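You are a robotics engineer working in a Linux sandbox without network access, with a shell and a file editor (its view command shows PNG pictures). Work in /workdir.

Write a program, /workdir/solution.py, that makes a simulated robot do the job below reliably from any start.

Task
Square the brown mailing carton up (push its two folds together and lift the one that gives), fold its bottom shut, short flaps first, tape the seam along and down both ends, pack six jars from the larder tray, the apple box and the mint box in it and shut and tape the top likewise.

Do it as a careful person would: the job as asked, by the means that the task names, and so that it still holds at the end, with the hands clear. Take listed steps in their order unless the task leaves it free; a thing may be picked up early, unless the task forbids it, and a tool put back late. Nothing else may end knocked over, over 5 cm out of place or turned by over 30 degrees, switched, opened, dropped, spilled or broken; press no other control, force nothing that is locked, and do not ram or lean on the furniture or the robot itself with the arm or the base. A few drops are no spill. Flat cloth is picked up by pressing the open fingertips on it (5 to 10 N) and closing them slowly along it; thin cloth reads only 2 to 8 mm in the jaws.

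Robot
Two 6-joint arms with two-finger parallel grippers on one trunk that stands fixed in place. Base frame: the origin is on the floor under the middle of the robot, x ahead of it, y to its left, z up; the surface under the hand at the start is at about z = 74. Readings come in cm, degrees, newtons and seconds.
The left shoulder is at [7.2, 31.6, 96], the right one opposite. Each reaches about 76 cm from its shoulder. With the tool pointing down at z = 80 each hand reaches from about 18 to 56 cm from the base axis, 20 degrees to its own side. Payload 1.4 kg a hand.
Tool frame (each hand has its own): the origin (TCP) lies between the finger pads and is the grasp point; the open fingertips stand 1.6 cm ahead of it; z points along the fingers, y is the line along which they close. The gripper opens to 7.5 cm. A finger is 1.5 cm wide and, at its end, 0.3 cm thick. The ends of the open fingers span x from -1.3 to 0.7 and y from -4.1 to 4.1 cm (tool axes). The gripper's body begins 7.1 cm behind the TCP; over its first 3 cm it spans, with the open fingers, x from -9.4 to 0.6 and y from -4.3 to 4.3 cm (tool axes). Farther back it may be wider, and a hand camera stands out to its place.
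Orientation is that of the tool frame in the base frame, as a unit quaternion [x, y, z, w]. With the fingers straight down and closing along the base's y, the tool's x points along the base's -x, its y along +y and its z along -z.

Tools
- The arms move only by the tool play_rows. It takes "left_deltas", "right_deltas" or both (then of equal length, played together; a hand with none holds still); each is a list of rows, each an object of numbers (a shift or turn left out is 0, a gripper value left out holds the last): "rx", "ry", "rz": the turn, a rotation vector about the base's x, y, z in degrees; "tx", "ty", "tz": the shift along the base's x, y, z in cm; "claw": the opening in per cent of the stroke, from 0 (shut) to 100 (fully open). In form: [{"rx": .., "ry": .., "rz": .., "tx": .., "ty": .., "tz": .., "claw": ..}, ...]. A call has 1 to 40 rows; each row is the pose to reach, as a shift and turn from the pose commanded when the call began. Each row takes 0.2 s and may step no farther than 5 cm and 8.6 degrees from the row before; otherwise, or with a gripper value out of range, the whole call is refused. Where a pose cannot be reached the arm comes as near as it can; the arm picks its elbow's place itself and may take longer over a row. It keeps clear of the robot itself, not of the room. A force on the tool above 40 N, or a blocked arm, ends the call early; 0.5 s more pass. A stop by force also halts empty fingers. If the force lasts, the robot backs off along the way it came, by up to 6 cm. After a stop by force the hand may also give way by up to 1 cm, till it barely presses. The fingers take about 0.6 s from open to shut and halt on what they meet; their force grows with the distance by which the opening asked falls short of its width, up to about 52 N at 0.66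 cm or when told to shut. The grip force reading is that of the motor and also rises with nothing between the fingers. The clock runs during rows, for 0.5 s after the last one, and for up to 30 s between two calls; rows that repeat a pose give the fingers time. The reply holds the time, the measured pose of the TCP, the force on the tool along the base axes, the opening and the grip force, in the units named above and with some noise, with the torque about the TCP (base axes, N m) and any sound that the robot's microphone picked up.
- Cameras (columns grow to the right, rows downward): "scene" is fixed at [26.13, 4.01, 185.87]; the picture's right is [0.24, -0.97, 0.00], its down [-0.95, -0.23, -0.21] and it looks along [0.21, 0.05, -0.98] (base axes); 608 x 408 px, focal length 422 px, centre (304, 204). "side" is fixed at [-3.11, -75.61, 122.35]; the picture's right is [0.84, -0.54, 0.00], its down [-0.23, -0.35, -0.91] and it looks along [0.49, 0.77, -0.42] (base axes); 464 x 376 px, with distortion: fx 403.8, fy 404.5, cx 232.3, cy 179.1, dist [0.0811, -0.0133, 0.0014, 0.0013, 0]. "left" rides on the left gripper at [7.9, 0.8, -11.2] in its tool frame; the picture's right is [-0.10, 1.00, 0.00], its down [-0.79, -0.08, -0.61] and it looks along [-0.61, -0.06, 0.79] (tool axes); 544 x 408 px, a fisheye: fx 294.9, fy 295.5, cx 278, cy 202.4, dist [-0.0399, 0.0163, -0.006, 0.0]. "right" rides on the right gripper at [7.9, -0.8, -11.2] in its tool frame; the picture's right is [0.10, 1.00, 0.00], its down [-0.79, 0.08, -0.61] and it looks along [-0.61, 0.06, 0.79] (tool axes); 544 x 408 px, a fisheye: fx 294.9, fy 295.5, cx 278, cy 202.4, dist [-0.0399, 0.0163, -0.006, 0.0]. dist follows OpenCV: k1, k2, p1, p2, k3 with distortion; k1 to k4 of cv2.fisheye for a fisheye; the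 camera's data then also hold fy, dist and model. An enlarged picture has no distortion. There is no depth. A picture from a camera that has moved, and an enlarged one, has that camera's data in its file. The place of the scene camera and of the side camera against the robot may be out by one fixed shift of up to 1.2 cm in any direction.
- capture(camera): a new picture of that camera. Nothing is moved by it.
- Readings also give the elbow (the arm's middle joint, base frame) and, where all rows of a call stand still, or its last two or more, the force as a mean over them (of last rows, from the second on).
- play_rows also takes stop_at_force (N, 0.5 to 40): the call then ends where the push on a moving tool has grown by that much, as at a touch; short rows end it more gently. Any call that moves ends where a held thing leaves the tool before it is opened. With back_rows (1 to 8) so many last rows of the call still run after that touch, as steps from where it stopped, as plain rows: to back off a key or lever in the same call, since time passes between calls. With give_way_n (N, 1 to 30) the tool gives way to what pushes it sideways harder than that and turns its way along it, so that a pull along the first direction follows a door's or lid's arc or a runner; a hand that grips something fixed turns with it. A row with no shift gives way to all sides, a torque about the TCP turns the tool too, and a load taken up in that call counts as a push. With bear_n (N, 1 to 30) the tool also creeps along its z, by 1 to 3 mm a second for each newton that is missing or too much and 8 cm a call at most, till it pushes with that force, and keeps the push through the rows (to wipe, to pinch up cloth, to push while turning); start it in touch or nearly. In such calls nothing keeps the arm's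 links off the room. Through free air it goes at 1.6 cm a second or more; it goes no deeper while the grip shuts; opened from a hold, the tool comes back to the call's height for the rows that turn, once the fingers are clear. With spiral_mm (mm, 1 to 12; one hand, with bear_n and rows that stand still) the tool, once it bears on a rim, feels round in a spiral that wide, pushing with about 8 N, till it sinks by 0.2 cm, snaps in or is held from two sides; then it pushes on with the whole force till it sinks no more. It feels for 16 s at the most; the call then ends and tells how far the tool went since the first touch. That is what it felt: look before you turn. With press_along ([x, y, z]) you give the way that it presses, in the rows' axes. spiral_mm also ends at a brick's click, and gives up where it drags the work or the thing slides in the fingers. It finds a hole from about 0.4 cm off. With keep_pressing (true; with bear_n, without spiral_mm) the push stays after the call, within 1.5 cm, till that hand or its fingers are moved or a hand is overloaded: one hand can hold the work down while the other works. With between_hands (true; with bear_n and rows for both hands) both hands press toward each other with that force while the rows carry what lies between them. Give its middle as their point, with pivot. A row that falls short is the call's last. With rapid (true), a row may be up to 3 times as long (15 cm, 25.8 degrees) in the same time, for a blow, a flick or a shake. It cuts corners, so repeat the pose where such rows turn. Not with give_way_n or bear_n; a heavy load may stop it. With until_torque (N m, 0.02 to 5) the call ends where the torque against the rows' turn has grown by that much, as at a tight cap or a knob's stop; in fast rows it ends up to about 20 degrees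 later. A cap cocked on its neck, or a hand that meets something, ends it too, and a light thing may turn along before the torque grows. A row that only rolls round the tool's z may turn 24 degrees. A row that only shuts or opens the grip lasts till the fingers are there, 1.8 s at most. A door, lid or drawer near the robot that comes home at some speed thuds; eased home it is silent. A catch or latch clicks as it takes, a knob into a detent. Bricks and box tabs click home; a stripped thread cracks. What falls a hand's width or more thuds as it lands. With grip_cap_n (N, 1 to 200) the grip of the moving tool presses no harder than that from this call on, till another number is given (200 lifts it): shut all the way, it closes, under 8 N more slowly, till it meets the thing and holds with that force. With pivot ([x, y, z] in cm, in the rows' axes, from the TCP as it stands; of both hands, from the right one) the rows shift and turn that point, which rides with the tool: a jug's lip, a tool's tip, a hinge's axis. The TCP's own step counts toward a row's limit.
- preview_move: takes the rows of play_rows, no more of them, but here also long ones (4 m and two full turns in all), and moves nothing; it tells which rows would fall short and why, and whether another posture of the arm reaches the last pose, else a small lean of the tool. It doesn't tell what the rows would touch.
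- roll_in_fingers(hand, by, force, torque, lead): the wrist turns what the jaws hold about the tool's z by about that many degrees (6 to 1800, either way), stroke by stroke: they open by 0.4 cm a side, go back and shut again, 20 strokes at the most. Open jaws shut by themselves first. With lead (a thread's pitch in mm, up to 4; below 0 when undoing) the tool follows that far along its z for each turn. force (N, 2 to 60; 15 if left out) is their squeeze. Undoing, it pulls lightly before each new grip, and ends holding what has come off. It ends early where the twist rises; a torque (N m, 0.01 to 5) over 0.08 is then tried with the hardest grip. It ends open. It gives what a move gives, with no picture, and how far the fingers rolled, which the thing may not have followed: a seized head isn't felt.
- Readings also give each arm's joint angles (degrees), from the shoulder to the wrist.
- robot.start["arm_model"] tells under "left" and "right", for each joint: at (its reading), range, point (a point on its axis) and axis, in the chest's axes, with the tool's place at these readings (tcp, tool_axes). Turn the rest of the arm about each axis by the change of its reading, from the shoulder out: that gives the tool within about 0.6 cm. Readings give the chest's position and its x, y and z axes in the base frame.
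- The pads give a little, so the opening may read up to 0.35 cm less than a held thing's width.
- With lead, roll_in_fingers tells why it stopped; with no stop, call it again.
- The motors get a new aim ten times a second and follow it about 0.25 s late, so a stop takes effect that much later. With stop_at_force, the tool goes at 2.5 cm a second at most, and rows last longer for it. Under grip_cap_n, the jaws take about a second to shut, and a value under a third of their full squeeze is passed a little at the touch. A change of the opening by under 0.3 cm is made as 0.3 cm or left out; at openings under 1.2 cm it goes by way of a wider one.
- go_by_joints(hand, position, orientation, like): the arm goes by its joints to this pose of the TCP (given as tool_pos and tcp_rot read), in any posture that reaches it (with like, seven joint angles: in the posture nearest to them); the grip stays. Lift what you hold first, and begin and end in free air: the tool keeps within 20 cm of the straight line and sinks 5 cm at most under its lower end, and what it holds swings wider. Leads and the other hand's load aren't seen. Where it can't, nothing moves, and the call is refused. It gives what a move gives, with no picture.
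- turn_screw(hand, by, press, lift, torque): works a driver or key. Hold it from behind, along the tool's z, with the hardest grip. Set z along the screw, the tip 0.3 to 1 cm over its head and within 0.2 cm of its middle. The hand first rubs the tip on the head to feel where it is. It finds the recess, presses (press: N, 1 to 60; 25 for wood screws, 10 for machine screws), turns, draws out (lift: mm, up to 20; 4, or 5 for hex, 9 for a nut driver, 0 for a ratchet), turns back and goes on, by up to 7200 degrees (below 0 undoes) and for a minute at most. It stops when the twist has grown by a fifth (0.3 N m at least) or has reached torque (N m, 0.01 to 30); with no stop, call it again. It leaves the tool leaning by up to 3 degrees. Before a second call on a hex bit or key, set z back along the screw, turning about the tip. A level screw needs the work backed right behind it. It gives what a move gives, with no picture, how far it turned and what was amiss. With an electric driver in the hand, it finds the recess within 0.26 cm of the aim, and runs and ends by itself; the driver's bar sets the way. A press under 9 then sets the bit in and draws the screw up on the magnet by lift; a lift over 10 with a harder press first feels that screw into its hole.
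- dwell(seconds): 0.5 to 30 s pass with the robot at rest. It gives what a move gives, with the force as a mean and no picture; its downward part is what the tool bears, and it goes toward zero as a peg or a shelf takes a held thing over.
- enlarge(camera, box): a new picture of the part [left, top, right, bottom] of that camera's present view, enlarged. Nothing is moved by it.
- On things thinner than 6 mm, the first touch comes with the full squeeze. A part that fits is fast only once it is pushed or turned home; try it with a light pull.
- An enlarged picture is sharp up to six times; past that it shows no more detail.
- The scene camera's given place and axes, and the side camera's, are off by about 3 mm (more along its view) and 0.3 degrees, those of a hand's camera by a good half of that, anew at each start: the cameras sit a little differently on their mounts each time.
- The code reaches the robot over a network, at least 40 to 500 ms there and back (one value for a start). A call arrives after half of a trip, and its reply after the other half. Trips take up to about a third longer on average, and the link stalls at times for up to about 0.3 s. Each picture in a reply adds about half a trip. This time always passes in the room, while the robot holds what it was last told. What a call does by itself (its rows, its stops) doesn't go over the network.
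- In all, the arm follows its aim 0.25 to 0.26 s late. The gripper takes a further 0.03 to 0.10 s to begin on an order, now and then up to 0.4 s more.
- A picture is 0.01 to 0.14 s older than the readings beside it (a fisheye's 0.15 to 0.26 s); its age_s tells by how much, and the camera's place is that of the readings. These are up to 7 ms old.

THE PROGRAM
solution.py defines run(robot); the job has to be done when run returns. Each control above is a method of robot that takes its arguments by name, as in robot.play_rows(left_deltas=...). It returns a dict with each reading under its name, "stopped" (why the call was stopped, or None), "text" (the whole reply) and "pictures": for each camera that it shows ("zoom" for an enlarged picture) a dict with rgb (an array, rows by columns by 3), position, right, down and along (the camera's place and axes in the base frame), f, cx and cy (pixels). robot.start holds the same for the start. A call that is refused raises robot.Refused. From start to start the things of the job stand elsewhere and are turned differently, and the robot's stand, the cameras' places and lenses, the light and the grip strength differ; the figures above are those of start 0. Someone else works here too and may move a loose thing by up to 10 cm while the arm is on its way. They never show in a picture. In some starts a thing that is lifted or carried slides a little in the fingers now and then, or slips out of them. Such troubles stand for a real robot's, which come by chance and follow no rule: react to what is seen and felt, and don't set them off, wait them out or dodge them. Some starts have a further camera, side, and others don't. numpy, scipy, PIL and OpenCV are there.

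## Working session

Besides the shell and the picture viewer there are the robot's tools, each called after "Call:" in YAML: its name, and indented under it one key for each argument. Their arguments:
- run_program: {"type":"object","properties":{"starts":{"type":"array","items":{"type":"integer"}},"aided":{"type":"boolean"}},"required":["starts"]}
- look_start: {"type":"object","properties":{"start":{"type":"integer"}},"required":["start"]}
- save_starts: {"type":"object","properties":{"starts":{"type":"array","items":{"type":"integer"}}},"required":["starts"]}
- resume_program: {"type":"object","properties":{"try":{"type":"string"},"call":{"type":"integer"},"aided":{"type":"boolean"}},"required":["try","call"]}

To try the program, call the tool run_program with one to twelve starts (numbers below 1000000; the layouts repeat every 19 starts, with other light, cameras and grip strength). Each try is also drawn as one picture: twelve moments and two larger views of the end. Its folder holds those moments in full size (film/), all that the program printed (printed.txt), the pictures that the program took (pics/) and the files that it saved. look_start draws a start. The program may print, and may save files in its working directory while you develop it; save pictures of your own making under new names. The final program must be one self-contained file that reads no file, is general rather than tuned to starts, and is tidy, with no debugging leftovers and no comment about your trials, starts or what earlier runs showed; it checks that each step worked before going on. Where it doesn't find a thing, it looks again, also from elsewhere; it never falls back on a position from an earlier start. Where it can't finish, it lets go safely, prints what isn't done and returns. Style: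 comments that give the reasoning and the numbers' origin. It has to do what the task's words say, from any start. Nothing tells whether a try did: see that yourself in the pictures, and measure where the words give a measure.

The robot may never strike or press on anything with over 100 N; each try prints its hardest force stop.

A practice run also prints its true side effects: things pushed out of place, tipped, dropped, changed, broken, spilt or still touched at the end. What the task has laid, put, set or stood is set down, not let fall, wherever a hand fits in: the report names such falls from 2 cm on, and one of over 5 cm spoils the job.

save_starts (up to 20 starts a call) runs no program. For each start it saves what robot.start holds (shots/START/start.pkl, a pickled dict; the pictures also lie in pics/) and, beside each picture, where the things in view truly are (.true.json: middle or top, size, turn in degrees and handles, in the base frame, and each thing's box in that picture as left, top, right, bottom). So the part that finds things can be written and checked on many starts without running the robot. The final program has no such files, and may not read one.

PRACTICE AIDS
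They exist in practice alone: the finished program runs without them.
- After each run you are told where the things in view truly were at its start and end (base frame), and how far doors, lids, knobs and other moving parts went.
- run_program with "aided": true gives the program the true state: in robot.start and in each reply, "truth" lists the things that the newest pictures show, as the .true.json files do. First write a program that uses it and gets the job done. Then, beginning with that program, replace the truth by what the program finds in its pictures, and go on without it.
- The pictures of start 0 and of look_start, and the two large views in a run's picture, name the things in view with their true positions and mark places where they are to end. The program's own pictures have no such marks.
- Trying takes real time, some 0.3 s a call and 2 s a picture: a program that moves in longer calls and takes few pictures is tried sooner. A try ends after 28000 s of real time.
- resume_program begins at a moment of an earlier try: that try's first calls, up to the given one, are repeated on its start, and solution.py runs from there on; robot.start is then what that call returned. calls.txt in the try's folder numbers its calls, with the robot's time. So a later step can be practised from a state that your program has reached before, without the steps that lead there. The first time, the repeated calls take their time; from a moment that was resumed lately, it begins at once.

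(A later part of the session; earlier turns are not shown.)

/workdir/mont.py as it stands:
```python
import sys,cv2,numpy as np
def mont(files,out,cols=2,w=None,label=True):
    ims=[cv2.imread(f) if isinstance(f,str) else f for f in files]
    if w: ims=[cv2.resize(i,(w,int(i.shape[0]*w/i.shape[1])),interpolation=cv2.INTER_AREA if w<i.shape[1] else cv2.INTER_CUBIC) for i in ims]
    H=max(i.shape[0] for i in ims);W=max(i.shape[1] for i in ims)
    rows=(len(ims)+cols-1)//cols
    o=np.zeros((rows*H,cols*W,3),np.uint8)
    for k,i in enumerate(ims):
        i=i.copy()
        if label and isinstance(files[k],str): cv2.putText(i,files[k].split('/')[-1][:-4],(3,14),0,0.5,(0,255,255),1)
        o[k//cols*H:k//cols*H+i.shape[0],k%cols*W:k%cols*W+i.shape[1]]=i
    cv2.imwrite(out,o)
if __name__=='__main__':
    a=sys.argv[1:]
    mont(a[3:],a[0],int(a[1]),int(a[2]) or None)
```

```bash
cd /workdir && cat src/a_base.py src/b_robot.py
```

```text
import math

import cv2
import numpy as np
from scipy import ndimage, optimize
from scipy.spatial.transform import Rotation

TABLE = 74.0
EX, EY, EZ = np.eye(3)
SIDES = ("left", "right")

# The carton, outside: long and short walls, their height, and the flaps (half a short wall).
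LONG, WIDE, DEEP, FLAP, CARD = 22.0, 15.0, 9.6, 7.5, 0.35
FLAT_LONG, FLAT_WIDE = LONG + WIDE + 0.1, DEEP + 2 * FLAP + 0.2

TIP = np.array([-0.3, 0, 1.6]) # middle of the shut fingertips in the tool's frame


class Failed(Exception):
    """A step did not work and cannot be mended."""


# ------------------------------------------------------------------ geometry

def vec(*a):
    return np.array(a, float)


def unit(v):
    v = np.asarray(v, float)
    return v / np.linalg.norm(v)


def rot(axis, deg):
    return Rotation.from_rotvec(unit(axis) * math.radians(deg)).as_matrix()


def rotvec(R):
    """Rotation vector in degrees."""
    return np.degrees(Rotation.from_matrix(R).as_rotvec())


def from_rotvec(v):
    return Rotation.from_rotvec(np.radians(v)).as_matrix()


def heading(v):
    return math.degrees(math.atan2(v[1], v[0]))


def level(deg):
    return vec(math.cos(math.radians(deg)), math.sin(math.radians(deg)), 0)


def wrap(a, period=360.0):
    return (a + period / 2) % period - period / 2


class Pose:
    """A rigid frame: origin p and axes R (columns)."""

    def __init__(self, p=(0, 0, 0), R=None):
        self.p = np.array(p, float)
        self.R = np.eye(3) if R is None else np.array(R, float)

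    def __matmul__(self, other):
        return Pose(self.p + self.R @ other.p, self.R @ other.R)

    def __call__(self, *pts):
        pts = np.array(pts[0] if len(pts) == 1 else pts, float)
        return pts @ self.R.T + self.p

    def inv(self):
        return Pose(-self.R.T @ self.p, self.R.T)

    def shifted(self, v):
        return Pose(self.p + v, self.R)

    def turned(self, axis, deg, about=None):
        about = self.p if about is None else about
        Q = rot(axis, deg)
        return Pose(about + Q @ (self.p - about), Q @ self.R)

    def toward(self, other, t):
        return Pose(self.p + t * (other.p - self.p), from_rotvec(t * rotvec(other.R @ self.R.T)) @ self.R)

    def gap(self, other):
        """Distance (cm) and angle (degrees) to another pose."""
        return np.linalg.norm(other.p - self.p), np.linalg.norm(rotvec(other.R @ self.R.T))


def tool_axes(z, x):
    """Tool axes with the fingers along z and the camera side as near to x as can be."""
    z = unit(z)
    x = unit(np.asarray(x, float) - z * np.dot(x, z))
    return np.column_stack([x, np.cross(z, x), z])


def down(yaw=0.0, lean=0.0, toward=None):
    """Fingers down, the camera behind them as seen along the heading yaw; lean tips them toward that or another heading."""
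    return rot(level(90 + (yaw if toward is None else toward)), -lean) @ rot(EZ, yaw) @ np.diag([-1.0, 1.0, -1.0])


# ---------------------------------------------------------------- kinematics
# Link lengths as robot.start["arm_model"] gives them with the arm turned to its zero posture.
SHOULDER_Z, SHOULDER_OUT, UPPER = 96.0, 2.0, 26.4
FORE, FORE_BEND = math.hypot(24.5, 6.0), math.degrees(math.atan2(6.0, 24.5))
WRIST, WRIST_TO_TCP = 7.4, vec(4.4, 0, 16.63)
LIMITS = np.array([[-148, 173], [-88, 118], [2, 175], [-88, 88], [2, 178], [-118, 118]], float)


def hand_sign(side):
    return 1.0 if side == "left" else -1.0


def arm_frames(side, q):
    """Shoulder, elbow, wrist-pitch and wrist-centre points and the tool's pose at the joint angles q."""
    s = hand_sign(side)
    R = rot(EZ, -s * q[0])
    shoulder = vec(6, 30 * s, SHOULDER_Z) + R @ vec(SHOULDER_OUT, 0, 0)
    R = R @ rot(EY, q[1])
    elbow = shoulder + R @ vec(0, 0, UPPER)
    R = R @ rot(EY, q[2] - 90)
    pitch = elbow + R @ vec(24.5, 0, 6.0)
    R = R @ rot(EY, q[3])
    centre = pitch + R @ vec(WRIST, 0, 0)
    R = R @ rot(EZ, s * (q[4] - 90)) @ rot(EX, -s * q[5]) @ rot(EY, 90)
    return shoulder, elbow, pitch, centre, Pose(centre + R @ WRIST_TO_TCP, R)


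def solve_arm(side, pose):
    """Joint angles for a tool pose and their least room (degrees) to a limit; the room is negative out of reach."""
    s = hand_sign(side)
    w = pose.p - pose.R @ WRIST_TO_TCP - vec(6, 30 * s, SHOULDER_Z)
    yaw = heading(w)
    R = rot(EZ, -yaw) @ pose.R
    z = R[:, 2]
    tilt = math.degrees(math.atan2(-z[2], z[0]))
    if tilt < -120:
        tilt += 360
    swing = math.degrees(math.asin(np.clip(z[1], -1, 1)))
    x = (rot(EY, tilt) @ rot(EZ, swing)).T @ R[:, 0]
    roll = math.degrees(math.atan2(x[1], -x[2]))
    r = math.hypot(w[0], w[1]) - SHOULDER_OUT - WRIST * math.cos(math.radians(tilt))
    h = w[2] + WRIST * math.sin(math.radians(tilt))
    d = math.hypot(r, h)
    short = max(d - (UPPER + FORE), 0.0)
    d = min(max(d, 2.0), UPPER + FORE - 1e-6)
    inner = math.degrees(math.acos((UPPER ** 2 + FORE ** 2 - d * d) / (2 * UPPER * FORE)))
    lift = math.degrees(math.atan2(r, h) - math.acos((UPPER ** 2 + d * d - FORE ** 2) / (2 * UPPER * d)))
    bend = 180 - inner + FORE_BEND
    q = vec(-s * yaw, lift, bend, tilt - lift - bend + 90, 90 + s * swing, -s * roll)
    # A nearly straight elbow is a limit too: 12 degrees from straight is counted as none to spare.
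    room = min(np.min(q - LIMITS[:, 0]), np.min(LIMITS[:, 1] - q), 168 - inner - 10 * short)
    return q, room


# -------------------------------------------------------------------- shapes

def chain(a, b, radius):
    """Balls (rows of x, y, z, radius) along a line."""
    n = 2 + int(np.linalg.norm(np.subtract(b, a)) / max(radius, 1.0))
    return np.column_stack([np.linspace(a, b, n), np.full(n, radius)])


def hand_shape(gap):
    """The gripper as balls in the tool's frame, as measured in side views; gap is its opening."""
    parts = [chain((-4.4, 0, -10), (-4.4, 0, -15), 2.9), chain((-4.4, 0, -17), (-4.4, 0, -17), 4.2),
             chain((-1.6, 0, -12.3), (7, 0, -12.3), 1.2), chain((8.5, 0, -12), (8.5, 0, -12), 2.6)]
    for s in (-1, 1):
        for z, back, thick in ((1.5, -0.5, 0.2), (0.7, -1.3, 0.35), (-0.3, -2.2, 0.5), (-1.5, -3.4, 0.8),
                               (-2.8, -4.9, 1.25), (-4.0, -6.4, 1.7)):
            y, r = s * (gap + thick) / 2, thick / 2
            parts.append(chain((0.6 - r, y, z), (back + r, y, z), r))
        for y in np.linspace(0, s * max(2.4, gap / 2 + 1.15), 3):
            parts += [chain((-8.2, y, z), (-0.7, y, z), 1.3) for z in (-5.8, -7.0)]
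    return np.vstack(parts)


def placed(pose, balls):
    return np.column_stack([pose(balls[:, :3]), balls[:, 3]])


class Block:
    """A box-shaped obstacle."""

    def __init__(self, pose, size):
        self.pose, self.half = pose, np.array(size, float) / 2

    def distance(self, balls):
        d = np.abs(self.pose.inv()(balls[:, :3])) - self.half
        return np.min(np.linalg.norm(np.maximum(d, 0), axis=1) + np.minimum(d.max(1), 0) - balls[:, 3])


# ------------------------------------------------------------------- cameras

class View:
    """One picture with the data of its camera."""

    def __init__(self, pic):
        self.rgb = np.asarray(pic["rgb"])
        self.pose = Pose(pic["position"], Rotation.from_matrix(
            np.column_stack([pic["right"], pic["down"], pic["along"]])).as_matrix())
        self.f = vec(pic["f"], pic.get("fy", pic["f"]))
        self.c = vec(pic["cx"], pic["cy"])
        self.model = pic.get("model")
        self.dist = np.array(pic.get("dist", np.zeros(5)), float)

    def _bend(self, n):
        r2 = np.sum(n * n, -1, keepdims=True)
        k = self.dist
        if self.model == "fisheye":
            r = np.sqrt(r2) + 1e-9
            t = np.arctan(r)
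            return n / r * t * (1 + t * t * (k[0] + t * t * (k[1] + t * t * (k[2] + t * t * k[3]))))
        if self.model:
            x, y = n[..., :1], n[..., 1:]
            skew = np.concatenate([2 * k[2] * x * y + k[3] * (r2 + 2 * x * x),
                                   k[2] * (r2 + 2 * y * y) + 2 * k[3] * x * y], -1)
            return n * (1 + r2 * (k[0] + r2 * (k[1] + r2 * k[4]))) + skew
        return n

    def pixel(self, pts):
        """Pixel (column, row; whole numbers at pixel middles) of base-frame points."""
        c = (np.asarray(pts, float) - self.pose.p) @ self.pose.R
        return self._bend(c[..., :2] / np.maximum(c[..., 2:], 1e-3)) * self.f + self.c - 0.5

    def ray(self, px):
        want = (np.asarray(px, float) + 0.5 - self.c) / self.f
        n = want
        if self.model == "fisheye":
            k, d = self.dist, np.linalg.norm(want, axis=-1, keepdims=True) + 1e-9
            t = d
            for _ in range(8):
                t = d / (1 + t * t * (k[0] + t * t * (k[1] + t * t * (k[2] + t * t * k[3]))))
            n = want / d * np.tan(np.minimum(t, 1.55))
        elif self.model:
            for _ in range(8):
                n = n + want - self._bend(n)
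        return np.concatenate([n, np.ones_like(n[..., :1])], -1) @ self.pose.R.T

    def at_height(self, px, z):
        d = self.ray(px)
        return self.pose.p + d * ((z - self.pose.p[2]) / d[..., 2])[..., None]


# -------------------------------------------------------------------- motion

class ArmModel:
    """Where a tool truly is at given joint readings.

    Its 14 numbers: six joint offsets, the shift and the tilt of the arm's foot, and the shift of the camera on its mount.
    """
    USUAL = np.r_[0, 0.4, np.zeros(8), -0.9, np.zeros(3)]
    SPREAD = np.r_[0.4, 0.4, 0.5, 2.5, 2.0, 2.5, 1.5, 1.5, 0.4, 0.3, 0.3, 0.18, 0.18, 0.18]
    SOFT = vec(0.19, 0.19, 0.22, 5.4, 5.6, 6.0)         # degrees that a motor lags its aim for each N m
    GIVE = vec(0.04, 0.025, 0.07, 0.34, 0.51, 0.5)      # degrees that a joint yields behind its motor for each N m
    WEIGHTS = (11.8, 9.8, 6.9, 8.8)                     # N: upper arm, forearm, wrist, hand

    def __init__(self, side, numbers=None):
        self.side = side
        self.numbers = self.USUAL.copy() if numbers is None else numbers
        foot, tilt = vec(6, 30 * hand_sign(side), 92), from_rotvec([*self.numbers[9:11], 0])
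        self.foot = Pose(foot - tilt @ foot + self.numbers[6:9], tilt)
        self.mount = Pose(self.numbers[11:14])

    def torques(self, q, forces=()):
        """Joint torques (N m) of the arm's own weight, and of outside forces given as (point on the tool, force)."""
        shoulder, elbow, pitch, centre, tool = arm_frames(self.side, q)
        s = hand_sign(self.side)
        across = level(90 - s * q[0])
        origins = np.array([vec(6, 30 * s, 0), shoulder, elbow, pitch, centre, centre])
        axes = np.array([-s * EZ, across, across, across, s * np.cross(unit(centre - pitch), across), -s * tool.R[:, 2]])

        def of(point, force):
            return np.sum(np.cross(point - origins, force) * axes, 1) / 100

        middles = [(shoulder + elbow) / 2, (elbow + pitch) / 2, (pitch + centre) / 2, centre + 7 * tool.R[:, 2]]
        own = sum(of(p, -w * EZ) * (np.arange(6) <= k + 1) for k, (p, w) in enumerate(zip(middles, self.WEIGHTS)))
        return own, sum((of(tool(p), f) for p, f in forces), np.zeros(6))

    def true_pose(self, q, read, lag=0.0):
        """The motors' lag behind their aim tells the outside torques, and so how far the joints yield to them."""
        bent = q + self.numbers[:6] + self.GIVE * (self.torques(q)[0] - lag / self.SOFT)
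        return self.foot @ arm_frames(self.side, bent)[-1] @ arm_frames(self.side, q)[-1].inv() @ read

    def joints_for(self, pose, forces=()):
        """The motors' aim that brings the tool to a true pose against outside forces."""
        q = solve_arm(self.side, self.foot.inv() @ pose)[0]
        own, outside = self.torques(q, forces)
        return q - self.numbers[:6] - self.GIVE * (own + outside) - self.SOFT * outside


class Arm:
    """One arm: aim and at are true poses, told and read are the same in the motors' terms.

    It bears a load (point on the tool, weight) and pushes with a force at its contact point.
    """

    def __init__(self, side, reply):
        self.side, self.model, self.told = side, ArmModel(side), None
        self.load, self.contact, self.push = (np.zeros(3), 0.0), TIP, np.zeros(3)
        self.take(reply)
        self.aim, self.claw = self.at, 100.0

    def take(self, reply):
        s = self.side
        self.q = np.delete(np.array(reply[s + "_joint angles"], float), 2)
        self.read = Pose(reply[s + "_tool_pos"], Rotation.from_quat(reply[s + "_tcp_rot"]).as_matrix())
        self.told = self.told or self.read
        self.lag = solve_arm(s, self.told)[0] - solve_arm(s, self.read)[0]
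        self.at = self.model.true_pose(self.q, self.read, self.lag)
        self.force = np.array(reply[s + "_ft_force"], float)
        self.gap = float(reply[s + "_finger_gap"])
        self.grip = float(reply[s + "_finger_force"])

    def refit(self, model):
        """Takes up a new model; the arm stays where it is."""
        self.model = model
        self.aim = self.at = model.true_pose(self.q, self.read, self.lag)

    def joints_for(self, pose, push):
        return self.model.joints_for(pose, [(self.load[0], -self.load[1] * EZ), (self.contact, -push)])

    def command(self, pose, push):
        return arm_frames(self.side, np.clip(self.joints_for(pose, push), LIMITS[:, 0] + 0.5, LIMITS[:, 1] - 0.5))[-1]

    def room(self, pose, push=np.zeros(3)):
        """Degrees to the nearest joint limit at this true pose."""
        q = self.joints_for(pose, push)
        return min(solve_arm(self.side, self.model.foot.inv() @ pose)[1], np.min(q - LIMITS[:, 0]), np.min(LIMITS[:, 1] - q))


class Rig:
    """The robot, driven by true poses in the scene camera's frame."""

    def __init__(self, robot):
        self.robot = robot
        self.arms = {s: Arm(s, robot.start) for s in SIDES}
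        self.left, self.right = self.arms["left"], self.arms["right"]
        self.scene_drop = 0.0
        self.scene = View(robot.start["pictures"]["scene"])

    def call(self, name, **args):
        reply = getattr(self.robot, name)(**args)
        if "left_tool_pos" in reply:
            for arm in self.arms.values():
                arm.told = None if reply["stopped"] else arm.told
                arm.take(reply)
        return reply

    def play(self, tracks, **options):
        """Plays equally long lists of (pose, claw, push), one a hand; tells why it stopped early, if it did."""
        sides = list(tracks)
        last = [self.arms[s].told for s in sides]
        rows = []
        for entries in zip(*tracks.values()):
            told = [self.arms[s].command(pose, push) for s, (pose, _, push) in zip(sides, entries)]
            # Pushes and loads lengthen the motors' steps: split those that pass a row's limits.
            n = math.ceil(max(max(d / 4.9, a / 8.5, 0.01) for d, a in (p.gap(t) for p, t in zip(last, told))))
            rows += [([p.toward(t, (k + 1) / n) for p, t in zip(last, told)], entries) for k in range(n)]
            last = told
        for i in range(0, len(rows), 40):
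            part, args = rows[i:i + 40], dict(options)
            for k, side in enumerate(sides):
                arm = self.arms[side]
                deltas = [np.r_[t[k].p - arm.told.p, rotvec(t[k].R @ arm.told.R.T), e[k][1]] for t, e in part]
                args[side + "_deltas"] = [dict(zip(("tx", "ty", "tz", "rx", "ry", "rz", "claw"), map(float, d))) for d in deltas]
                arm.told, (arm.aim, arm.claw, arm.push) = part[-1][0][k], part[-1][1][k]
            stopped = self.call("play_rows", **args)["stopped"]
            if stopped:
                for arm in self.arms.values():
                    arm.aim, arm.push = arm.at, np.zeros(3)
                return stopped
        return None

    def move(self, left=None, right=None, claw=None, push=None, step=3.0, turn=7.0, rows=1, hold=0, **options):
        """Straight moves through a pose or a list of poses; two hands pass their n-th poses together.

        claw and push are one value or one for each side; a push grows over the first leg.
        """
        goals = {s: g if isinstance(g, list) else [g] for s, g in zip(SIDES, (left, right)) if g is not None}
        legs = max(len(g) for g in goals.values())
        claws, pushes = ({s: v.get(s) if isinstance(v, dict) else v for s in goals} for v in (claw, push))
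        tracks = {s: [] for s in goals}
        last = {s: self.arms[s].aim for s in goals}
        for k in range(legs):
            nxt = {s: g[min(k, len(g) - 1)] for s, g in goals.items()}
            gaps = [last[s].gap(nxt[s]) for s in goals]
            n = max(rows, math.ceil(max(max(d / step, a / turn) for d, a in gaps)))
            for s in goals:
                arm = self.arms[s]
                c = arm.claw if claws[s] is None else claws[s]
                f = arm.push if pushes[s] is None else pushes[s] * np.ones(3)
                tracks[s] += [(last[s].toward(nxt[s], t), c, f + (arm.push - f) * (1 - t) * (k == 0))
                              for t in np.arange(1, n + 1) / n]
            last = nxt
        for track in tracks.values():
            track += track[-1:] * hold
        return self.play(tracks, **options)

    def feel(self, poses, way=-EZ, most=1.5):
        """Feels for a surface that the hands should meet at these poses; tells how much sooner each one met it."""
        found = {}
        for depth in np.arange(0.2, most, 0.3):
            self.move(**{s: p.shifted(depth * way) for s, p in poses.items() if s not in found}, step=0.5)
            for side, pose in poses.items():
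                arm = self.arms[side]
                if side not in found and -arm.force @ way > 6:    # friction alone reads up to 4 N
                    found[side] = (pose(arm.contact) - arm.at(arm.contact)) @ way
            if len(found) == len(poses):
                break
        return found

    def _placed(self, camera, picture):
        view = View(picture)
        if camera in SIDES:
            arm = self.arms[camera]
            view.pose = arm.at @ arm.model.mount @ arm.read.inv() @ view.pose
        elif camera == "scene":
            view.pose = view.pose.shifted(-self.scene_drop * EZ)
        return view

    def look(self, camera="scene"):
        return self._placed(camera, self.call("capture", camera=camera)["pictures"][camera])

    def zoom(self, camera, box):
        reply = self.call("enlarge", camera=camera, box=[int(round(b)) for b in box])
        return self._placed(camera, reply["pictures"]["zoom"])

    def close_up(self, point, half):
        """An enlarged scene picture that shows at least half cm round the point."""
        size = vec(*self.scene.rgb.shape[1::-1])
        reach = half * self.scene.f[0] / ((point - self.scene.pose.p) @ self.scene.pose.R[:, 2])
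        reach = size * min(reach / size[1], 0.5)
        middle = np.clip(self.scene.pixel(point), reach, size - reach)
        return self.zoom("scene", [*(middle - reach), *(middle + reach)])
```

```bash
cd /workdir && cat src/dev.py exp/e18.py; cat build.sh last.sh
```

```text
# ---- dev helpers
FLUSH=1
import pickle, os, time, sys, io
np.set_printoptions(precision=2, suppress=True, linewidth=200)
NCALL = [0]
_call = Rig.call
def _counted(self, name, **a):
    r = _call(self, name, **a)
    NCALL[0] += 1
    if r.get('stopped'): print('  [%d] %s STOPPED: %s' % (NCALL[0], name, r['stopped'][:90]))
    if name == 'play_rows':
        for l in r['text'].split('\n'):
            if l.split(':')[0].split('_')[0] not in ('left','right','time','chest position','chest axes') and l.strip() and 'joints allow' not in l and not l.startswith('stop'): print('  [%d] |' % NCALL[0], l[:300])
    if 'truth' in r: Rig.truth = r['truth']
    if 'time' in r: Rig.time = r['time']
    with open('states.pkl', 'ab') as f: pickle.dump((NCALL[0], _plain(self.arms), Rig.truth), f)
    return r
Rig.call = _counted
Rig.truth = []; Rig.time = 0
_play = Rig.play
def _checked(self, tracks, **o):
    for s, tr in tracks.items():
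        rooms = [self.arms[s].room(p, f) for p, c, f in tr]
        if min(rooms) < 0.5:
            k = int(np.argmin(rooms)); print('  [%d] LIMIT %s room %.1f at row %d/%d' % (NCALL[0] + 1, s, rooms[k], k, len(tr)), tr[k][0].p, self.arms[s].joints_for(tr[k][0], tr[k][2]).round(0))
    return _play(self, tracks, **o)
Rig.play = _checked
def show(rig, tag, sides=SIDES):
    for s in sides:
        a = rig.arms[s]
        print('[%d] %s %s aim' % (NCALL[0], tag, s[0]), a.aim.p.round(1), 'err', a.at.p - a.aim.p, rotvec(a.at.R @ a.aim.R.T).round(1), 'F', a.force.round(0), 'gap', a.gap, 'q', a.q.round(0).astype(int))
def truth(name, t=None):
    return [x for x in (t or Rig.truth) if x['name'] == name]
def tshow(tag=''):
    o = []
    for x in Rig.truth:
        n = x['name'].replace('brown mailing carton', 'C')
        if 'now' in x: o.append('%s=%.0f' % (n[2:].replace(' flap','').replace(' bottom','B').replace(' top','T').replace(' wall','W'), x['now']))
        elif n in ('C', 'red tape gun'): o.append('%s %s yaw %.0f tilt %s' % (n, x['centre'], x['yaw'], x.get('tilt')))
    print('[%d] T %s:' % (NCALL[0], tag), '; '.join(sorted(o)))
def save(name, v):
    cv2.imwrite(name + '.png', cv2.cvtColor(v.rgb if isinstance(v, View) else v, cv2.COLOR_RGB2BGR))
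NSNAP = [0]
def snap(rig, p, half=22, cams=('scene', 'side'), tag=''):
    for cam in cams:
        if cam in SIDES: z = rig.look(cam)
        elif cam == 'scene': z = rig.close_up(np.array(p, float), half)
        else:
            v = getattr(rig, 'sideview', None)
            if v is None: continue
            c = v.pixel(p); h = half * v.f[0] / np.linalg.norm(v.pose.p - p)
            H, W = v.rgb.shape[:2]
            hw, hh = min(h * W / H, W / 2), min(h, H / 2)
            c = np.clip(c, [hw, hh], [W - hw, H - hh])
            z = rig.zoom(cam, [c[0] - hw, c[1] - hh, c[0] + hw, c[1] + hh])
        save('s%02d_%s_%s' % (NSNAP[0], tag, cam), z); NSNAP[0] += 1
    tshow(tag)
def _plain(o):
    if isinstance(o, (Pose, View, Arm, ArmModel, Rig, Job)) or type(o).__module__ == Pose.__module__ and hasattr(o, '__dict__') and not isinstance(o, type):
        return ('__obj__', type(o).__name__, {k: _plain(v) for k, v in o.__dict__.items() if k not in ('robot', 'left', 'right') or not isinstance(o, Rig)})
    if isinstance(o, dict): return {k: _plain(v) for k, v in o.items()}
    if isinstance(o, list): return [_plain(v) for v in o]
    if isinstance(o, tuple): return tuple(_plain(v) for v in o)
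    return o
def _live(o):
    if isinstance(o, tuple) and len(o) == 3 and isinstance(o[0], str) and o[0] == '__obj__':
        c = globals()[o[1]]; x = c.__new__(c); x.__dict__.update({k: _live(v) for k, v in o[2].items()}); return x
    if isinstance(o, dict): return {k: _live(v) for k, v in o.items()}
    if isinstance(o, list): return [_live(v) for v in o]
    if isinstance(o, tuple): return tuple(_live(v) for v in o)
    return o
def checkpoint(job, name):
    job.rig.call('dwell', seconds=0.5)
    job.truth_ = Rig.truth
    pickle.dump((NCALL[0], _plain(job)), open('ck_%s.pkl' % name, 'wb'))
    print('CHECKPOINT', name, 'call', NCALL[0], 'time', Rig.time)
def begin(robot, run=None, name=None, at=None):
    if run is None:
        job = Job(robot)
        if 'side' in robot.start['pictures']: job.rig.sideview = View(robot.start['pictures']['side'])
        return job
    NCALL[0], o = pickle.load(open('/workdir/runs/%s/ck_%s.pkl' % (run, name), 'rb'))
    job = _live(o); rig = job.rig
    rig.robot = robot; rig.left, rig.right = rig.arms['left'], rig.arms['right']
    for a in rig.arms.values():
        if not hasattr(a,'push'): a.load, a.contact, a.push, a.lag = (np.zeros(3), 0.0), TIP, np.zeros(3), np.zeros(6)
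    Rig.truth = getattr(job, 'truth_', None) or robot.start.get('truth', [])
    if at:
        with open('/workdir/runs/%s/states.pkl' % at[0], 'rb') as f:
            while NCALL[0] != at[1] or f.tell() == 0: NCALL[0], arms, Rig.truth = pickle.load(f)
        rig.arms = _live(arms); rig.left, rig.right = rig.arms['left'], rig.arms['right']
    return job
def jacobian(side, q):
    T0 = arm_frames(side, q)[-1]; J = np.zeros((6, 6))
    for k in range(6):
        d = np.zeros(6); d[k] = 0.01; T = arm_frames(side, q + d)[-1]
        J[:, k] = np.r_[(T.p - T0.p) / 100, np.radians(rotvec(T.R @ T0.R.T))] / math.radians(0.01)
    return J

def tframe():
    t = truth('brown mailing carton inside')[0]
    return place(t['top'][0], t['top'][1], t['yaw'] + 90) @ Pose((4.2, -7.5, 0))
def theta():
    w = [x['now'] if 'back' not in x['name'] else 180 - x['now'] for x in Rig.truth if 'wall' in x['name']]
    return round(w[0], 1) if w else None
def tbox():
    """true frame of the carton: origin at the middle of the front wall's inner face; x to the top flaps, y to the left fold"""
    t = truth('brown mailing carton')[0]
    return place(t['centre'][0], t['centre'][1], t['yaw'] + 90)
def tgun():
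    t = truth('red tape gun')[0]
    return place(t['centre'][0], t['centre'][1], t['yaw'], t['centre'][2]) @ Pose((-2.33, -1.62, 0))
def wrench(arm):
    """outside force and torque (about TCP, base axes) from the motors' lag"""
    return np.linalg.solve(jacobian(arm.side, arm.q).T, -arm.lag / ArmModel.SOFT)
def tall(*words):
    for x in Rig.truth:
        if any(w in x['name'] for w in words): print('   ', {k: v for k, v in x.items() if k != 'box'})
def tstand():
    """true frame of the standing carton: on the table, x = long axis toward near-left"""
    t = truth('brown mailing carton inside')
    if t: return place(*t[0]['top'][:2], 135 + wrap(t[0]['yaw'] - 135, 180))
    t = truth('brown mailing carton')[0]; h = 135 + wrap(t['yaw'] - 135, 180)
    return place(*t['centre'][:2], h) @ Pose((0, -7.68 if t['centre'][2] > 83 else 7.68, 0))
def flaps(which='bottom'):
    return ' '.join('%s=%.0f' % (x['name'].split()[3][0].upper(), x['now']) for x in sorted(Rig.truth, key=lambda x: x['name']) if which + ' flap' in x['name'])
def arm_balls(side, pose, gap):
    sh, el, pi, ce, _ = arm_frames(side, solve_arm(side, pose)[0])
    return np.vstack([placed(pose, hand_shape(gap)), chain(sh, el, 3.6), chain(el, pi, 3.4), chain(pi, ce, 3.6)])
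def apart(a, b):
    return np.min(np.linalg.norm(a[:, None, :3] - b[None, :, :3], axis=-1) - a[:, None, 3] - b[None, :, 3])
def flap_block(S, out, half, z, a):
    side = np.cross(EZ, out); F = Pose(half * out + z * EZ, np.column_stack([out, side, EZ])).turned(side, -a)
    return Block(S @ F @ Pose((0.17, 0, 3.75)), (0.35, 14.4 if half > 10 else 22, 7.5))
_play2 = Rig.play
def _apart(self, tracks, **o):
    n = len(next(iter(tracks.values()))); worst = (99, 0)
    for k in range(n):
        e = {s: tracks[s][k][:2] if s in tracks else (a.aim, a.claw) for s, a in self.arms.items()}
        worst = min(worst, (apart(*[arm_balls(s, p, c * .075) for s, (p, c) in e.items()]), k))
    if worst[0] < 0.3: print('  [%d] LIMIT arms apart %.1f at row %d/%d' % (NCALL[0] + 1, *worst, n))
    return _play2(self, tracks, **o)
if os.environ.get('DRY'): Rig.play = _apart
def on(out,half,z,a,r=6.0,gap=0.0,u=0):
    a=math.radians(a); n=out*math.cos(a)+EZ*math.sin(a); d=-out*math.sin(a)+EZ*math.cos(a)
    return half*out+z*EZ+r*d+(0.3+gap)*n+u
def run(robot):
    job=begin(robot,'022_start2','f'); rig=job.rig; L,R=rig.left,rig.right
    S=tstand().shifted(job.off)
    def ls(a,gap=0): return S@tip_at(on(EX,11.18,16.8,a,gap=gap),down(180,np.interp(a,[0,90,135],[45,38,18])))
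    def rs(a,gap=0): return S@tip_at(on(-EX,11.18,16.8,a,gap=gap,u=-2*EY),down(np.interp(a,[0,90,135],[-55,-70,-35]),np.interp(a,[0,90,135],[45,27,24]),np.interp(a,[0,90,135],[-50,-70,-60])))
    def rep(tag): print(NCALL[0],tag,flaps(),'th',theta(),'F',L.force.round(0),R.force.round(0),[(t['centre'],t['yaw']) for t in truth('brown mailing carton')])
    rig.move(left=[ls(60),ls(80),ls(95)],right=[rs(60),rs(80),rs(95)],step=1.5)
    rig.move(left=[ls(a) for a in (110,123,135)],right=rs(95).shifted(-1.5*S.R[:,0]),step=1.2); rep('L135')
    rig.move(left=[ls(a) for a in (120,105,95)],step=1.2); rep('Lback')
    rig.move(left=ls(95).shifted(2*S.R[:,0]),right=[rs(a) for a in (95,110,123,135)],step=1.2); rep('R135')
    rig.move(left=ls(95).shifted(S.R@vec(5,0,5)),right=[rs(a) for a in (120,105,90,70)],step=1.2); rep('rest')
    S=tstand().shifted(job.off)
    FING=vec(-0.3,3.75,1.6) if (down(180)@EY)[1]<0 else vec(-0.3,-3.75,1.6)
    def rl(a,gap=0): return S@tip_at(on(EY,7.68,17.2,a,gap=gap,u=-1.5*EX),down(-90,np.interp(a,[0,90],[45,35])))
    def ll(a,gap=0,roll=25): return S@tip_at(on(-EY,7.68,17.2,a,r=5.6,gap=gap,u=6*EX),rot(EX,roll)@down(180,42),FING)
    rig.move(left=[ll(0,1.5).shifted(S.R@vec(7,0,3)),ll(0,1.5).shifted(3*EZ),ll(0,1.2)],right=[R.aim.shifted(9*EZ-3*EX),rl(0,2).shifted(4*EZ),rl(0,1.2)],claw=dict(left=100,right=0))
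    rig.move(left=[ll(a) for a in (0,15,30,48)],right=[rl(a) for a in (0,15,32,55)],step=1); rep('48'); snap(rig,S(0,0,17),half=16)
    rig.move(left=ll(48,roll=0),right=rl(60)); rep('straddle')
    def hold(w,up=0): return S@tip_at(vec(6.5,0,17.38+up),down(180,42))
    L.contact=TIP
    rig.move(left=hold(7.5,1.0),right=rl(80),push=dict(left=-8*EZ),step=1); rep('down')
    rig.move(left=hold(4,0),right=rl(60,3),claw=dict(left=60),push=dict(left=-16*EZ),step=1,rows=4); rep('held'); snap(rig,S(0,0,17),half=16)
    rig.move(right=[R.aim.shifted(vec(-4,-10,3)),Pose((44,-38,95),down(10,20))],step=4)
    G=tgun().shifted(job.off)
    A=Pose((-3.4,0,-0.7),down(0,25)); B=Pose((-1.6,0,-0.7),down(180))
    rig.move(right=[(G@A).shifted(7*EZ),G@A],claw=60,step=2.5); rig.move(right=G@A,claw=0,hold=3)
    R.load=(A.inv()(4,1.5,0),3.7); H=place(35,-46,60,76.9)
    rig.move(right=[(G@A).shifted(6*EZ),(H@A).shifted(6*EZ),(H@A).shifted(.8*EZ)],step=2.5)
    R.load=(np.zeros(3),0)
    rig.move(right=H@A,step=.5); rig.move(right=H@A,claw=60,hold=2)
    mid=Pose(H.p+vec(0,0,12),down(-25))
    rig.move(right=[(H@A).shifted(8*EZ),mid,(H@B).shifted(8*EZ),H@B],step=2.5,turn=8); rig.move(right=H@B,claw=0,hold=3)
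    R.load=(B.inv()(4,1.5,0),3.7)
    rig.move(right=(H@B).shifted(14*EZ),step=2.5)
    C=S.shifted(17.38*EZ)
    def gun(u,z,psi):
        gx=-EZ*math.cos(math.radians(psi))-EX*math.sin(math.radians(psi)); gy=-EX*math.cos(math.radians(psi))+EZ*math.sin(math.radians(psi))
        return C@Pose((u,0,z),np.column_stack([gx,gy,np.cross(gx,gy)]))@Pose((-16.45,3.4,0))@B
    rig.move(right=[Pose((42,-40,102),(H@B).toward(gun(-17,0,-15),.3).R),gun(-19,-2,-15)]); rep('gun'); tall('gun')
    snap(rig,S(0,0,17),half=22)
    checkpoint(job,'g')
#!/bin/bash
# build.sh exp/file.py : dev build
cd /workdir; cat src/[a-z]_*.py src/dev.py $1 > solution.py; python3 -m py_compile solution.py
#!/bin/bash
# last.sh [cols] [width] [glob]: montage of the snaps of the newest run
d=$(ls -d /workdir/runs/* | sort | tail -1); python3 /workdir/mont.py /workdir/v.png ${1:-3} ${2:-464} $d/${3:-s[0-9]*}.png; echo $d
```

Call:
resume_program:
  try: "022_start2"
  call: 106
  aided: true

```text
start 2: the program crashed; ended at 243 s after 15 calls; force stops 0; side effects: pc carton back bottom is still touched; picture: runs/023_start2/film.png
truly, at the start (base frame, cm): brown mailing carton middle [42.4, 0.3, 74.2], turned -110.0 degrees; jar middle [57.4, 30.7, 77.7], turned -90.0 degrees; brown mailing carton inside top [38.4, 1.7, 81.8], turned -110.0 degrees; jar middle [57.4, 22.3, 77.7], turned -81.0 degrees; jar middle [49.5, 30.7, 77.7], turned -81.0 degrees; jar middle [49.5, 22.3, 77.7], turned -99.0 degrees; jar middle [41.6, 30.7, 77.7], turned -99.0 degrees; jar middle [41.6, 22.3, 77.7], turned -90.0 degrees; apple box middle [43.8, -51.8, 77.6], turned -102.0 degrees; mint box middle [56.1, -49.3, 77.6], turned -58.0 degrees; brown mailing carton back bottom flap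 middle [29.1, -10.8, 75.1], turned to 0.0 degrees (shut 90.0, open 0.0); brown mailing carton back wall middle [37.1, -13.8, 75.1], turned to 178.0 degrees (shut 90.0, open 0.0); brown mailing carton right bottom flap middle [28.2, -14.2, 74.4], turned to -0.0 degrees (shut 90.0, open 0.0); brown mailing carton right wall middle [35.9, -17.1, 74.4], turned to 2.0 degrees (shut 90.0, open 0.0); brown mailing carton back top flap middle [45.2, -16.8, 75.1], turned to 0.0 degrees (shut 90.0, open 0.0); brown mailing carton right top flap middle [43.6, -19.9, 74.4], turned to -0.0 degrees (shut 90.0, open 0.0)
truly, at the end (base frame, cm): brown mailing carton middle [44.4, -14.0, 86.4], turned -20.0 degrees; jar middle [57.4, 30.7, 77.7], turned -90.0 degrees; brown mailing carton inside top [47.1, -6.8, 90.6], turned -20.0 degrees; jar middle [57.4, 22.3, 77.7], turned -81.0 degrees; jar middle [49.5, 30.7, 77.7], turned -81.0 degrees; jar middle [49.5, 22.3, 77.7], turned -99.0 degrees; jar middle [41.6, 30.7, 77.7], turned -99.0 degrees; jar middle [41.6, 22.3, 77.7], turned -90.0 degrees; apple box middle [43.8, -51.8, 77.6], turned -102.0 degrees; mint box middle [56.1, -49.3, 77.6], turned -58.0 degrees; brown mailing carton left wall middle [36.7, -3.0, 86.4], turned to 88.4 degrees (shut 90.0, open 0.0); brown mailing carton left bottom flap middle [40.1, -4.3, 92.2], turned to 68.5 degrees (shut 90.0, open 0.0); brown mailing carton back wall middle [50.1, 0.3, 86.4], turned to 91.6 degrees (shut 90.0, open 0.0); brown mailing carton back bottom flap middle [50.0, 0.1, 95.0], turned to 3.4 degrees (shut 90.0, open 0.0); brown mailing carton left top flap middle [36.7, -3.0, 78.2], turned to -0.1 degrees (shut 90.0, open 0.0); brown mailing carton back top flap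 middle [50.1, 0.4, 77.8], turned to -2.1 degrees (shut 90.0, open 0.0)
truly, parts that move: brown mailing carton back bottom flap turns from 90 (shut) to 0 (open) degrees: 0 at the start, -0.9 to 7.9 on the way, 3.4 at the end; brown mailing carton back wall turns from 90 (shut) to 0 (open) degrees: 178 at the start, 89.9 to 178 on the way, 91.6 at the end; brown mailing carton right bottom flap turns from 90 (shut) to 0 (open) degrees: -0 at the start, -0 to 134.6 on the way, 71.3 at the end; brown mailing carton right wall turns from 90 (shut) to 0 (open) degrees: 2 at the start, 2 to 89.9 on the way, 87.4 at the end; brown mailing carton back top flap turns from 90 (shut) to 0 (open) degrees: 0 at the start, -2.1 to 0 on the way, -2.1 at the end; brown mailing carton right top flap turns from 90 (shut) to 0 (open) degrees: -0 at the start, -0 to -0 on the way, -0 at the end; brown mailing carton front bottom flap turns from 90 (shut) to 0 (open) degrees: 0.6 at the start, -0.3 to 8.1 on the way, 7.3 at the end; brown mailing carton front top flap turns from 90 (shut) to 0 (open) degrees: 1.3 at the start, 1.3 to 1.3 on the way, 1.3 at the end
108 L135 B=-1 L=130 R=97 th 87.4 F [-1.  1.  2.] [-3. -0.  1.] [([37.8, -7.6, 86.4], -47.0)]
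109 Lback B=-1 F=-0 L=96 R=97 th 87.4 F [ 1. -2.  1.] [-3.  1.  2.] [([37.8, -7.6, 86.4], -47.0)]
110 R135 F=-0 L=94 R=135 th 87.4 F [ 1. -2.  1.] [-2.  2.  2.] [([37.5, -7.2, 86.4], -47.0)]
111 rest B=-1 F=-0 L=68 R=71 th 87.2 F [-0. -0. -1.] [3. 2. 0.] [([36.8, -8.6, 86.4], -64.0)]
113 48 B=7 F=8 L=69 R=71 th 90.1 F [7. 8. 7.] [-12.  -8.  10.] [([43.9, -12.0, 86.4], -39.0)]
[115] T : C [43.9, -12.0, 86.4] yaw -39 tilt 90; backB=7; backW=90; frontB=8; leftB=69; leftW=90; rightB=71
116 straddle B=7 F=8 L=69 R=71 th 90.1 F [10.  7.  2.] [-10.  -8.   9.] [([45.1, -11.5, 86.4], -33.0)]
117 down B=7 F=8 L=69 R=71 th 90.0 F [ 6. 10.  7.] [ -6. -11.  14.] [([47.8, -10.5, 86.4], -24.0)]
118 held B=8 F=7 L=69 th 89.8 F [2. 6. 9.] [-0. -4. -1.] [([45.0, -12.7, 86.5], -23.0)]
[120] T : C [45.1, -12.7, 86.5] yaw -23 tilt 90; backB=8; backW=90; frontB=7; leftB=69; leftT=-0; leftW=90
Traceback (most recent call last):
  File "solution.py", line 863, in run
    G=tgun().shifted(job.off)
      ~~~~^^
  File "solution.py", line 804, in tgun
    t = truth('red tape gun')[0]
        ~~~~~~~~~~~~~~~~~~~~~^^^
IndexError: list index out of range
```

```bash
cd /workdir && ./last.sh 2 700 && cat runs/023_start2/printed.txt | head -20; cat exp/e17.py; cat runs/022_start2/printed.txt
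```

```text
/workdir/runs/023_start2
108 L135 B=-1 L=130 R=97 th 87.4 F [-1.  1.  2.] [-3. -0.  1.] [([37.8, -7.6, 86.4], -47.0)]
109 Lback B=-1 F=-0 L=96 R=97 th 87.4 F [ 1. -2.  1.] [-3.  1.  2.] [([37.8, -7.6, 86.4], -47.0)]
110 R135 F=-0 L=94 R=135 th 87.4 F [ 1. -2.  1.] [-2.  2.  2.] [([37.5, -7.2, 86.4], -47.0)]
111 rest B=-1 F=-0 L=68 R=71 th 87.2 F [-0. -0. -1.] [3. 2. 0.] [([36.8, -8.6, 86.4], -64.0)]
113 48 B=7 F=8 L=69 R=71 th 90.1 F [7. 8. 7.] [-12.  -8.  10.] [([43.9, -12.0, 86.4], -39.0)]
[115] T : C [43.9, -12.0, 86.4] yaw -39 tilt 90; backB=7; backW=90; frontB=8; leftB=69; leftW=90; rightB=71
116 straddle B=7 F=8 L=69 R=71 th 90.1 F [10.  7.  2.] [-10.  -8.   9.] [([45.1, -11.5, 86.4], -33.0)]
117 down B=7 F=8 L=69 R=71 th 90.0 F [ 6. 10.  7.] [ -6. -11.  14.] [([47.8, -10.5, 86.4], -24.0)]
118 held B=8 F=7 L=69 th 89.8 F [2. 6. 9.] [-0. -4. -1.] [([45.0, -12.7, 86.5], -23.0)]
[120] T : C [45.1, -12.7, 86.5] yaw -23 tilt 90; backB=8; backW=90; frontB=7; leftB=69; leftT=-0; leftW=90
Traceback (most recent call last):
  File "solution.py", line 863, in run
    G=tgun().shifted(job.off)
      ~~~~^^
  File "solution.py", line 804, in tgun
    t = truth('red tape gun')[0]
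def run(robot):
    job=begin(robot,'020_start2','e'); rig=job.rig; L,R=rig.left,rig.right
    S=tstand().shifted(job.off); h=heading(S.R[:,0])
    def on(out,half,z,a,r=6.0,gap=0.0,u=0):
        a=math.radians(a); n=out*math.cos(a)+EZ*math.sin(a); d=-out*math.sin(a)+EZ*math.cos(a)
        return S(half*out+z*EZ+r*d+(0.5+gap)*n+u)
    def ls(a,gap=0): return tip_at(on(EX,11,16.8,a,gap=gap),down(h-180,np.interp(a,[0,90,140],[40,30,15])))
    def rs(a,gap=0): return tip_at(on(-EX,11,16.8,a,gap=gap,u=-1*EY*a/90),rot(S.R[:,1],-14)@down(h-90,np.interp(a,[0,90,140],[35,28,20])))
    def rl(a,gap=0): return tip_at(on(EY,7.5,17.2,a,gap=gap),down(h-90,np.interp(a,[0,90,140],[40,30,15])))
    def ll(a,gap=0): return tip_at(on(-EY,7.5,17.2,a,gap=gap),rot(S.R[:,0],14)@down(h-180,35))
    def rep(tag): print(NCALL[0],tag,flaps(),'th',theta(),'F',L.force.round(0),R.force.round(0),[t['centre'] for t in truth('brown mailing carton')])
    def both(f,g,A,gap=0,**k): rig.move(left=[f(a,gap) for a in A],right=[g(a,gap) for a in A],**k)
    rig.move(left=ls(0,3).shifted(3*EZ),right=rs(0,3).shifted(vec(-6,-9,3)),claw=0); both(ls,rs,[0],2)
    both(ls,rs,range(0,31,15),step=1); rep('30')
    both(ls,rs,range(45,91,15),step=1.2); rep('90'); snap(rig,S(0,0,17),half=16)
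    both(ls,rs,[60,30],1.2,step=2); rep('released'); rig.call('dwell',seconds=3); rep('3s')
    both(ls,rs,range(45,106,15),step=1.5); rep('105'); rig.call('dwell',seconds=10)
    both(ls,rs,[80,45],1.2,step=2); rep('released after 10s'); rig.call('dwell',seconds=5); rep('5s')
    checkpoint(job,'f')
    rig.move(left=[L.aim.shifted(5*EZ),ll(0,2).shifted(4*EZ),ll(0,2)],right=[R.aim.shifted(4*EZ-2*EX),rl(0,2).shifted(4*EZ),rl(0,2)])
    for a in (8,16,25,35,50,70,90):
        both(ll,rl,[a],step=1,stop_at_force=12); rep('long %d'%a)
        if a in (25,90): snap(rig,S(0,0,17),half=16)
96 30 B=-1 F=1 L=20 R=15 th 89.0 F [-5.  5. -0.] [ 2. -4.  0.] [[37.7, -8.1, 86.4]]
97 90 B=-1 F=1 L=88 R=88 th 88.3 F [-3.  3.  3.] [ 1. -2.  4.] [[37.8, -8.0, 86.4]]
[99] T : C [37.8, -8.0, 86.4] yaw -47 tilt 90; backB=-1; frontB=1; leftB=88; leftW=88; rightB=88; rightW=88
100 released B=-1 F=1 L=47 R=47 th 88.3 F [ 2. -2.  0.] [-1.  0. -0.] [[37.7, -8.0, 86.4]]
101 3s B=-1 F=1 L=47 R=47 th 88.3 F [ 1. -1. -0.] [ 0.  0. -1.] [[37.7, -8.0, 86.4]]
102 105 B=-1 F=-0 L=101 R=104 th 87.4 F [-1.  3.  3.] [-2. -1.  3.] [[37.7, -7.7, 86.4]]
104 released after 10s B=-1 F=-0 L=60 R=62 th 87.4 F [ 1. -2.  1.] [-2.  0. -1.] [[37.7, -7.7, 86.4]]
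105 5s B=-1 F=-0 L=60 R=62 th 87.4 F [ 0. -1.  0.] [ 1.  1. -1.] [[37.7, -7.7, 86.4]]
CHECKPOINT f call 106 time 213.6
108 long 8 B=3 F=3 L=60 R=62 th 88.5 F [5. 0. 0.] [-2. -2. -0.] [[37.7, -8.1, 86.4]]
109 long 16 B=5 F=5 L=60 R=62 th 89.8 F [ 6. -0.  3.] [-4. -3. -1.] [[37.9, -8.4, 86.4]]
110 long 25 B=5 F=5 L=60 R=62 th 90.0 F [5. 6. 4.] [-7. -5.  3.] [[38.1, -8.3, 86.4]]
[112] T : C [38.1, -8.3, 86.4] yaw -47 tilt 90; backB=5; backW=90; frontB=5; leftB=60; leftW=90; rightB=62
113 long 35 B=5 F=6 L=60 R=62 th 89.9 F [ 6. 10.  7.] [-12.  -9.  11.] [[38.4, -8.0, 86.4]]
  [114] play_rows STOPPED: stopped in row 2 (left hand): the force on the tool changed by as much as was asked; the c
114 long 50 B=4 F=4 L=60 R=62 th 89.6 F [1. 2. 0.] [-2. -1.  3.] [[39.1, -7.4, 86.4]]
  [115] play_rows STOPPED: stopped in row 3 (right hand): the force on the tool changed by as much as was asked; the 
115 long 70 B=3 F=3 L=60 R=62 th 89.7 F [-2.  1. -1.] [ 0. -0.  2.] [[39.2, -7.4, 86.4]]
  [116] play_rows STOPPED: stopped in row 3 (right hand): the force on the tool changed by as much as was asked; the 
116 long 90 B=2 F=4 L=60 R=62 th 89.8 F [-1.  3.  0.] [ 0. -0.  1.] [[39.3, -7.3, 86.4]]
[118] T : C [39.3, -7.3, 86.4] yaw -48 tilt 90; backB=2; backW=90; frontB=4; leftB=60; leftW=90; rightB=62
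```

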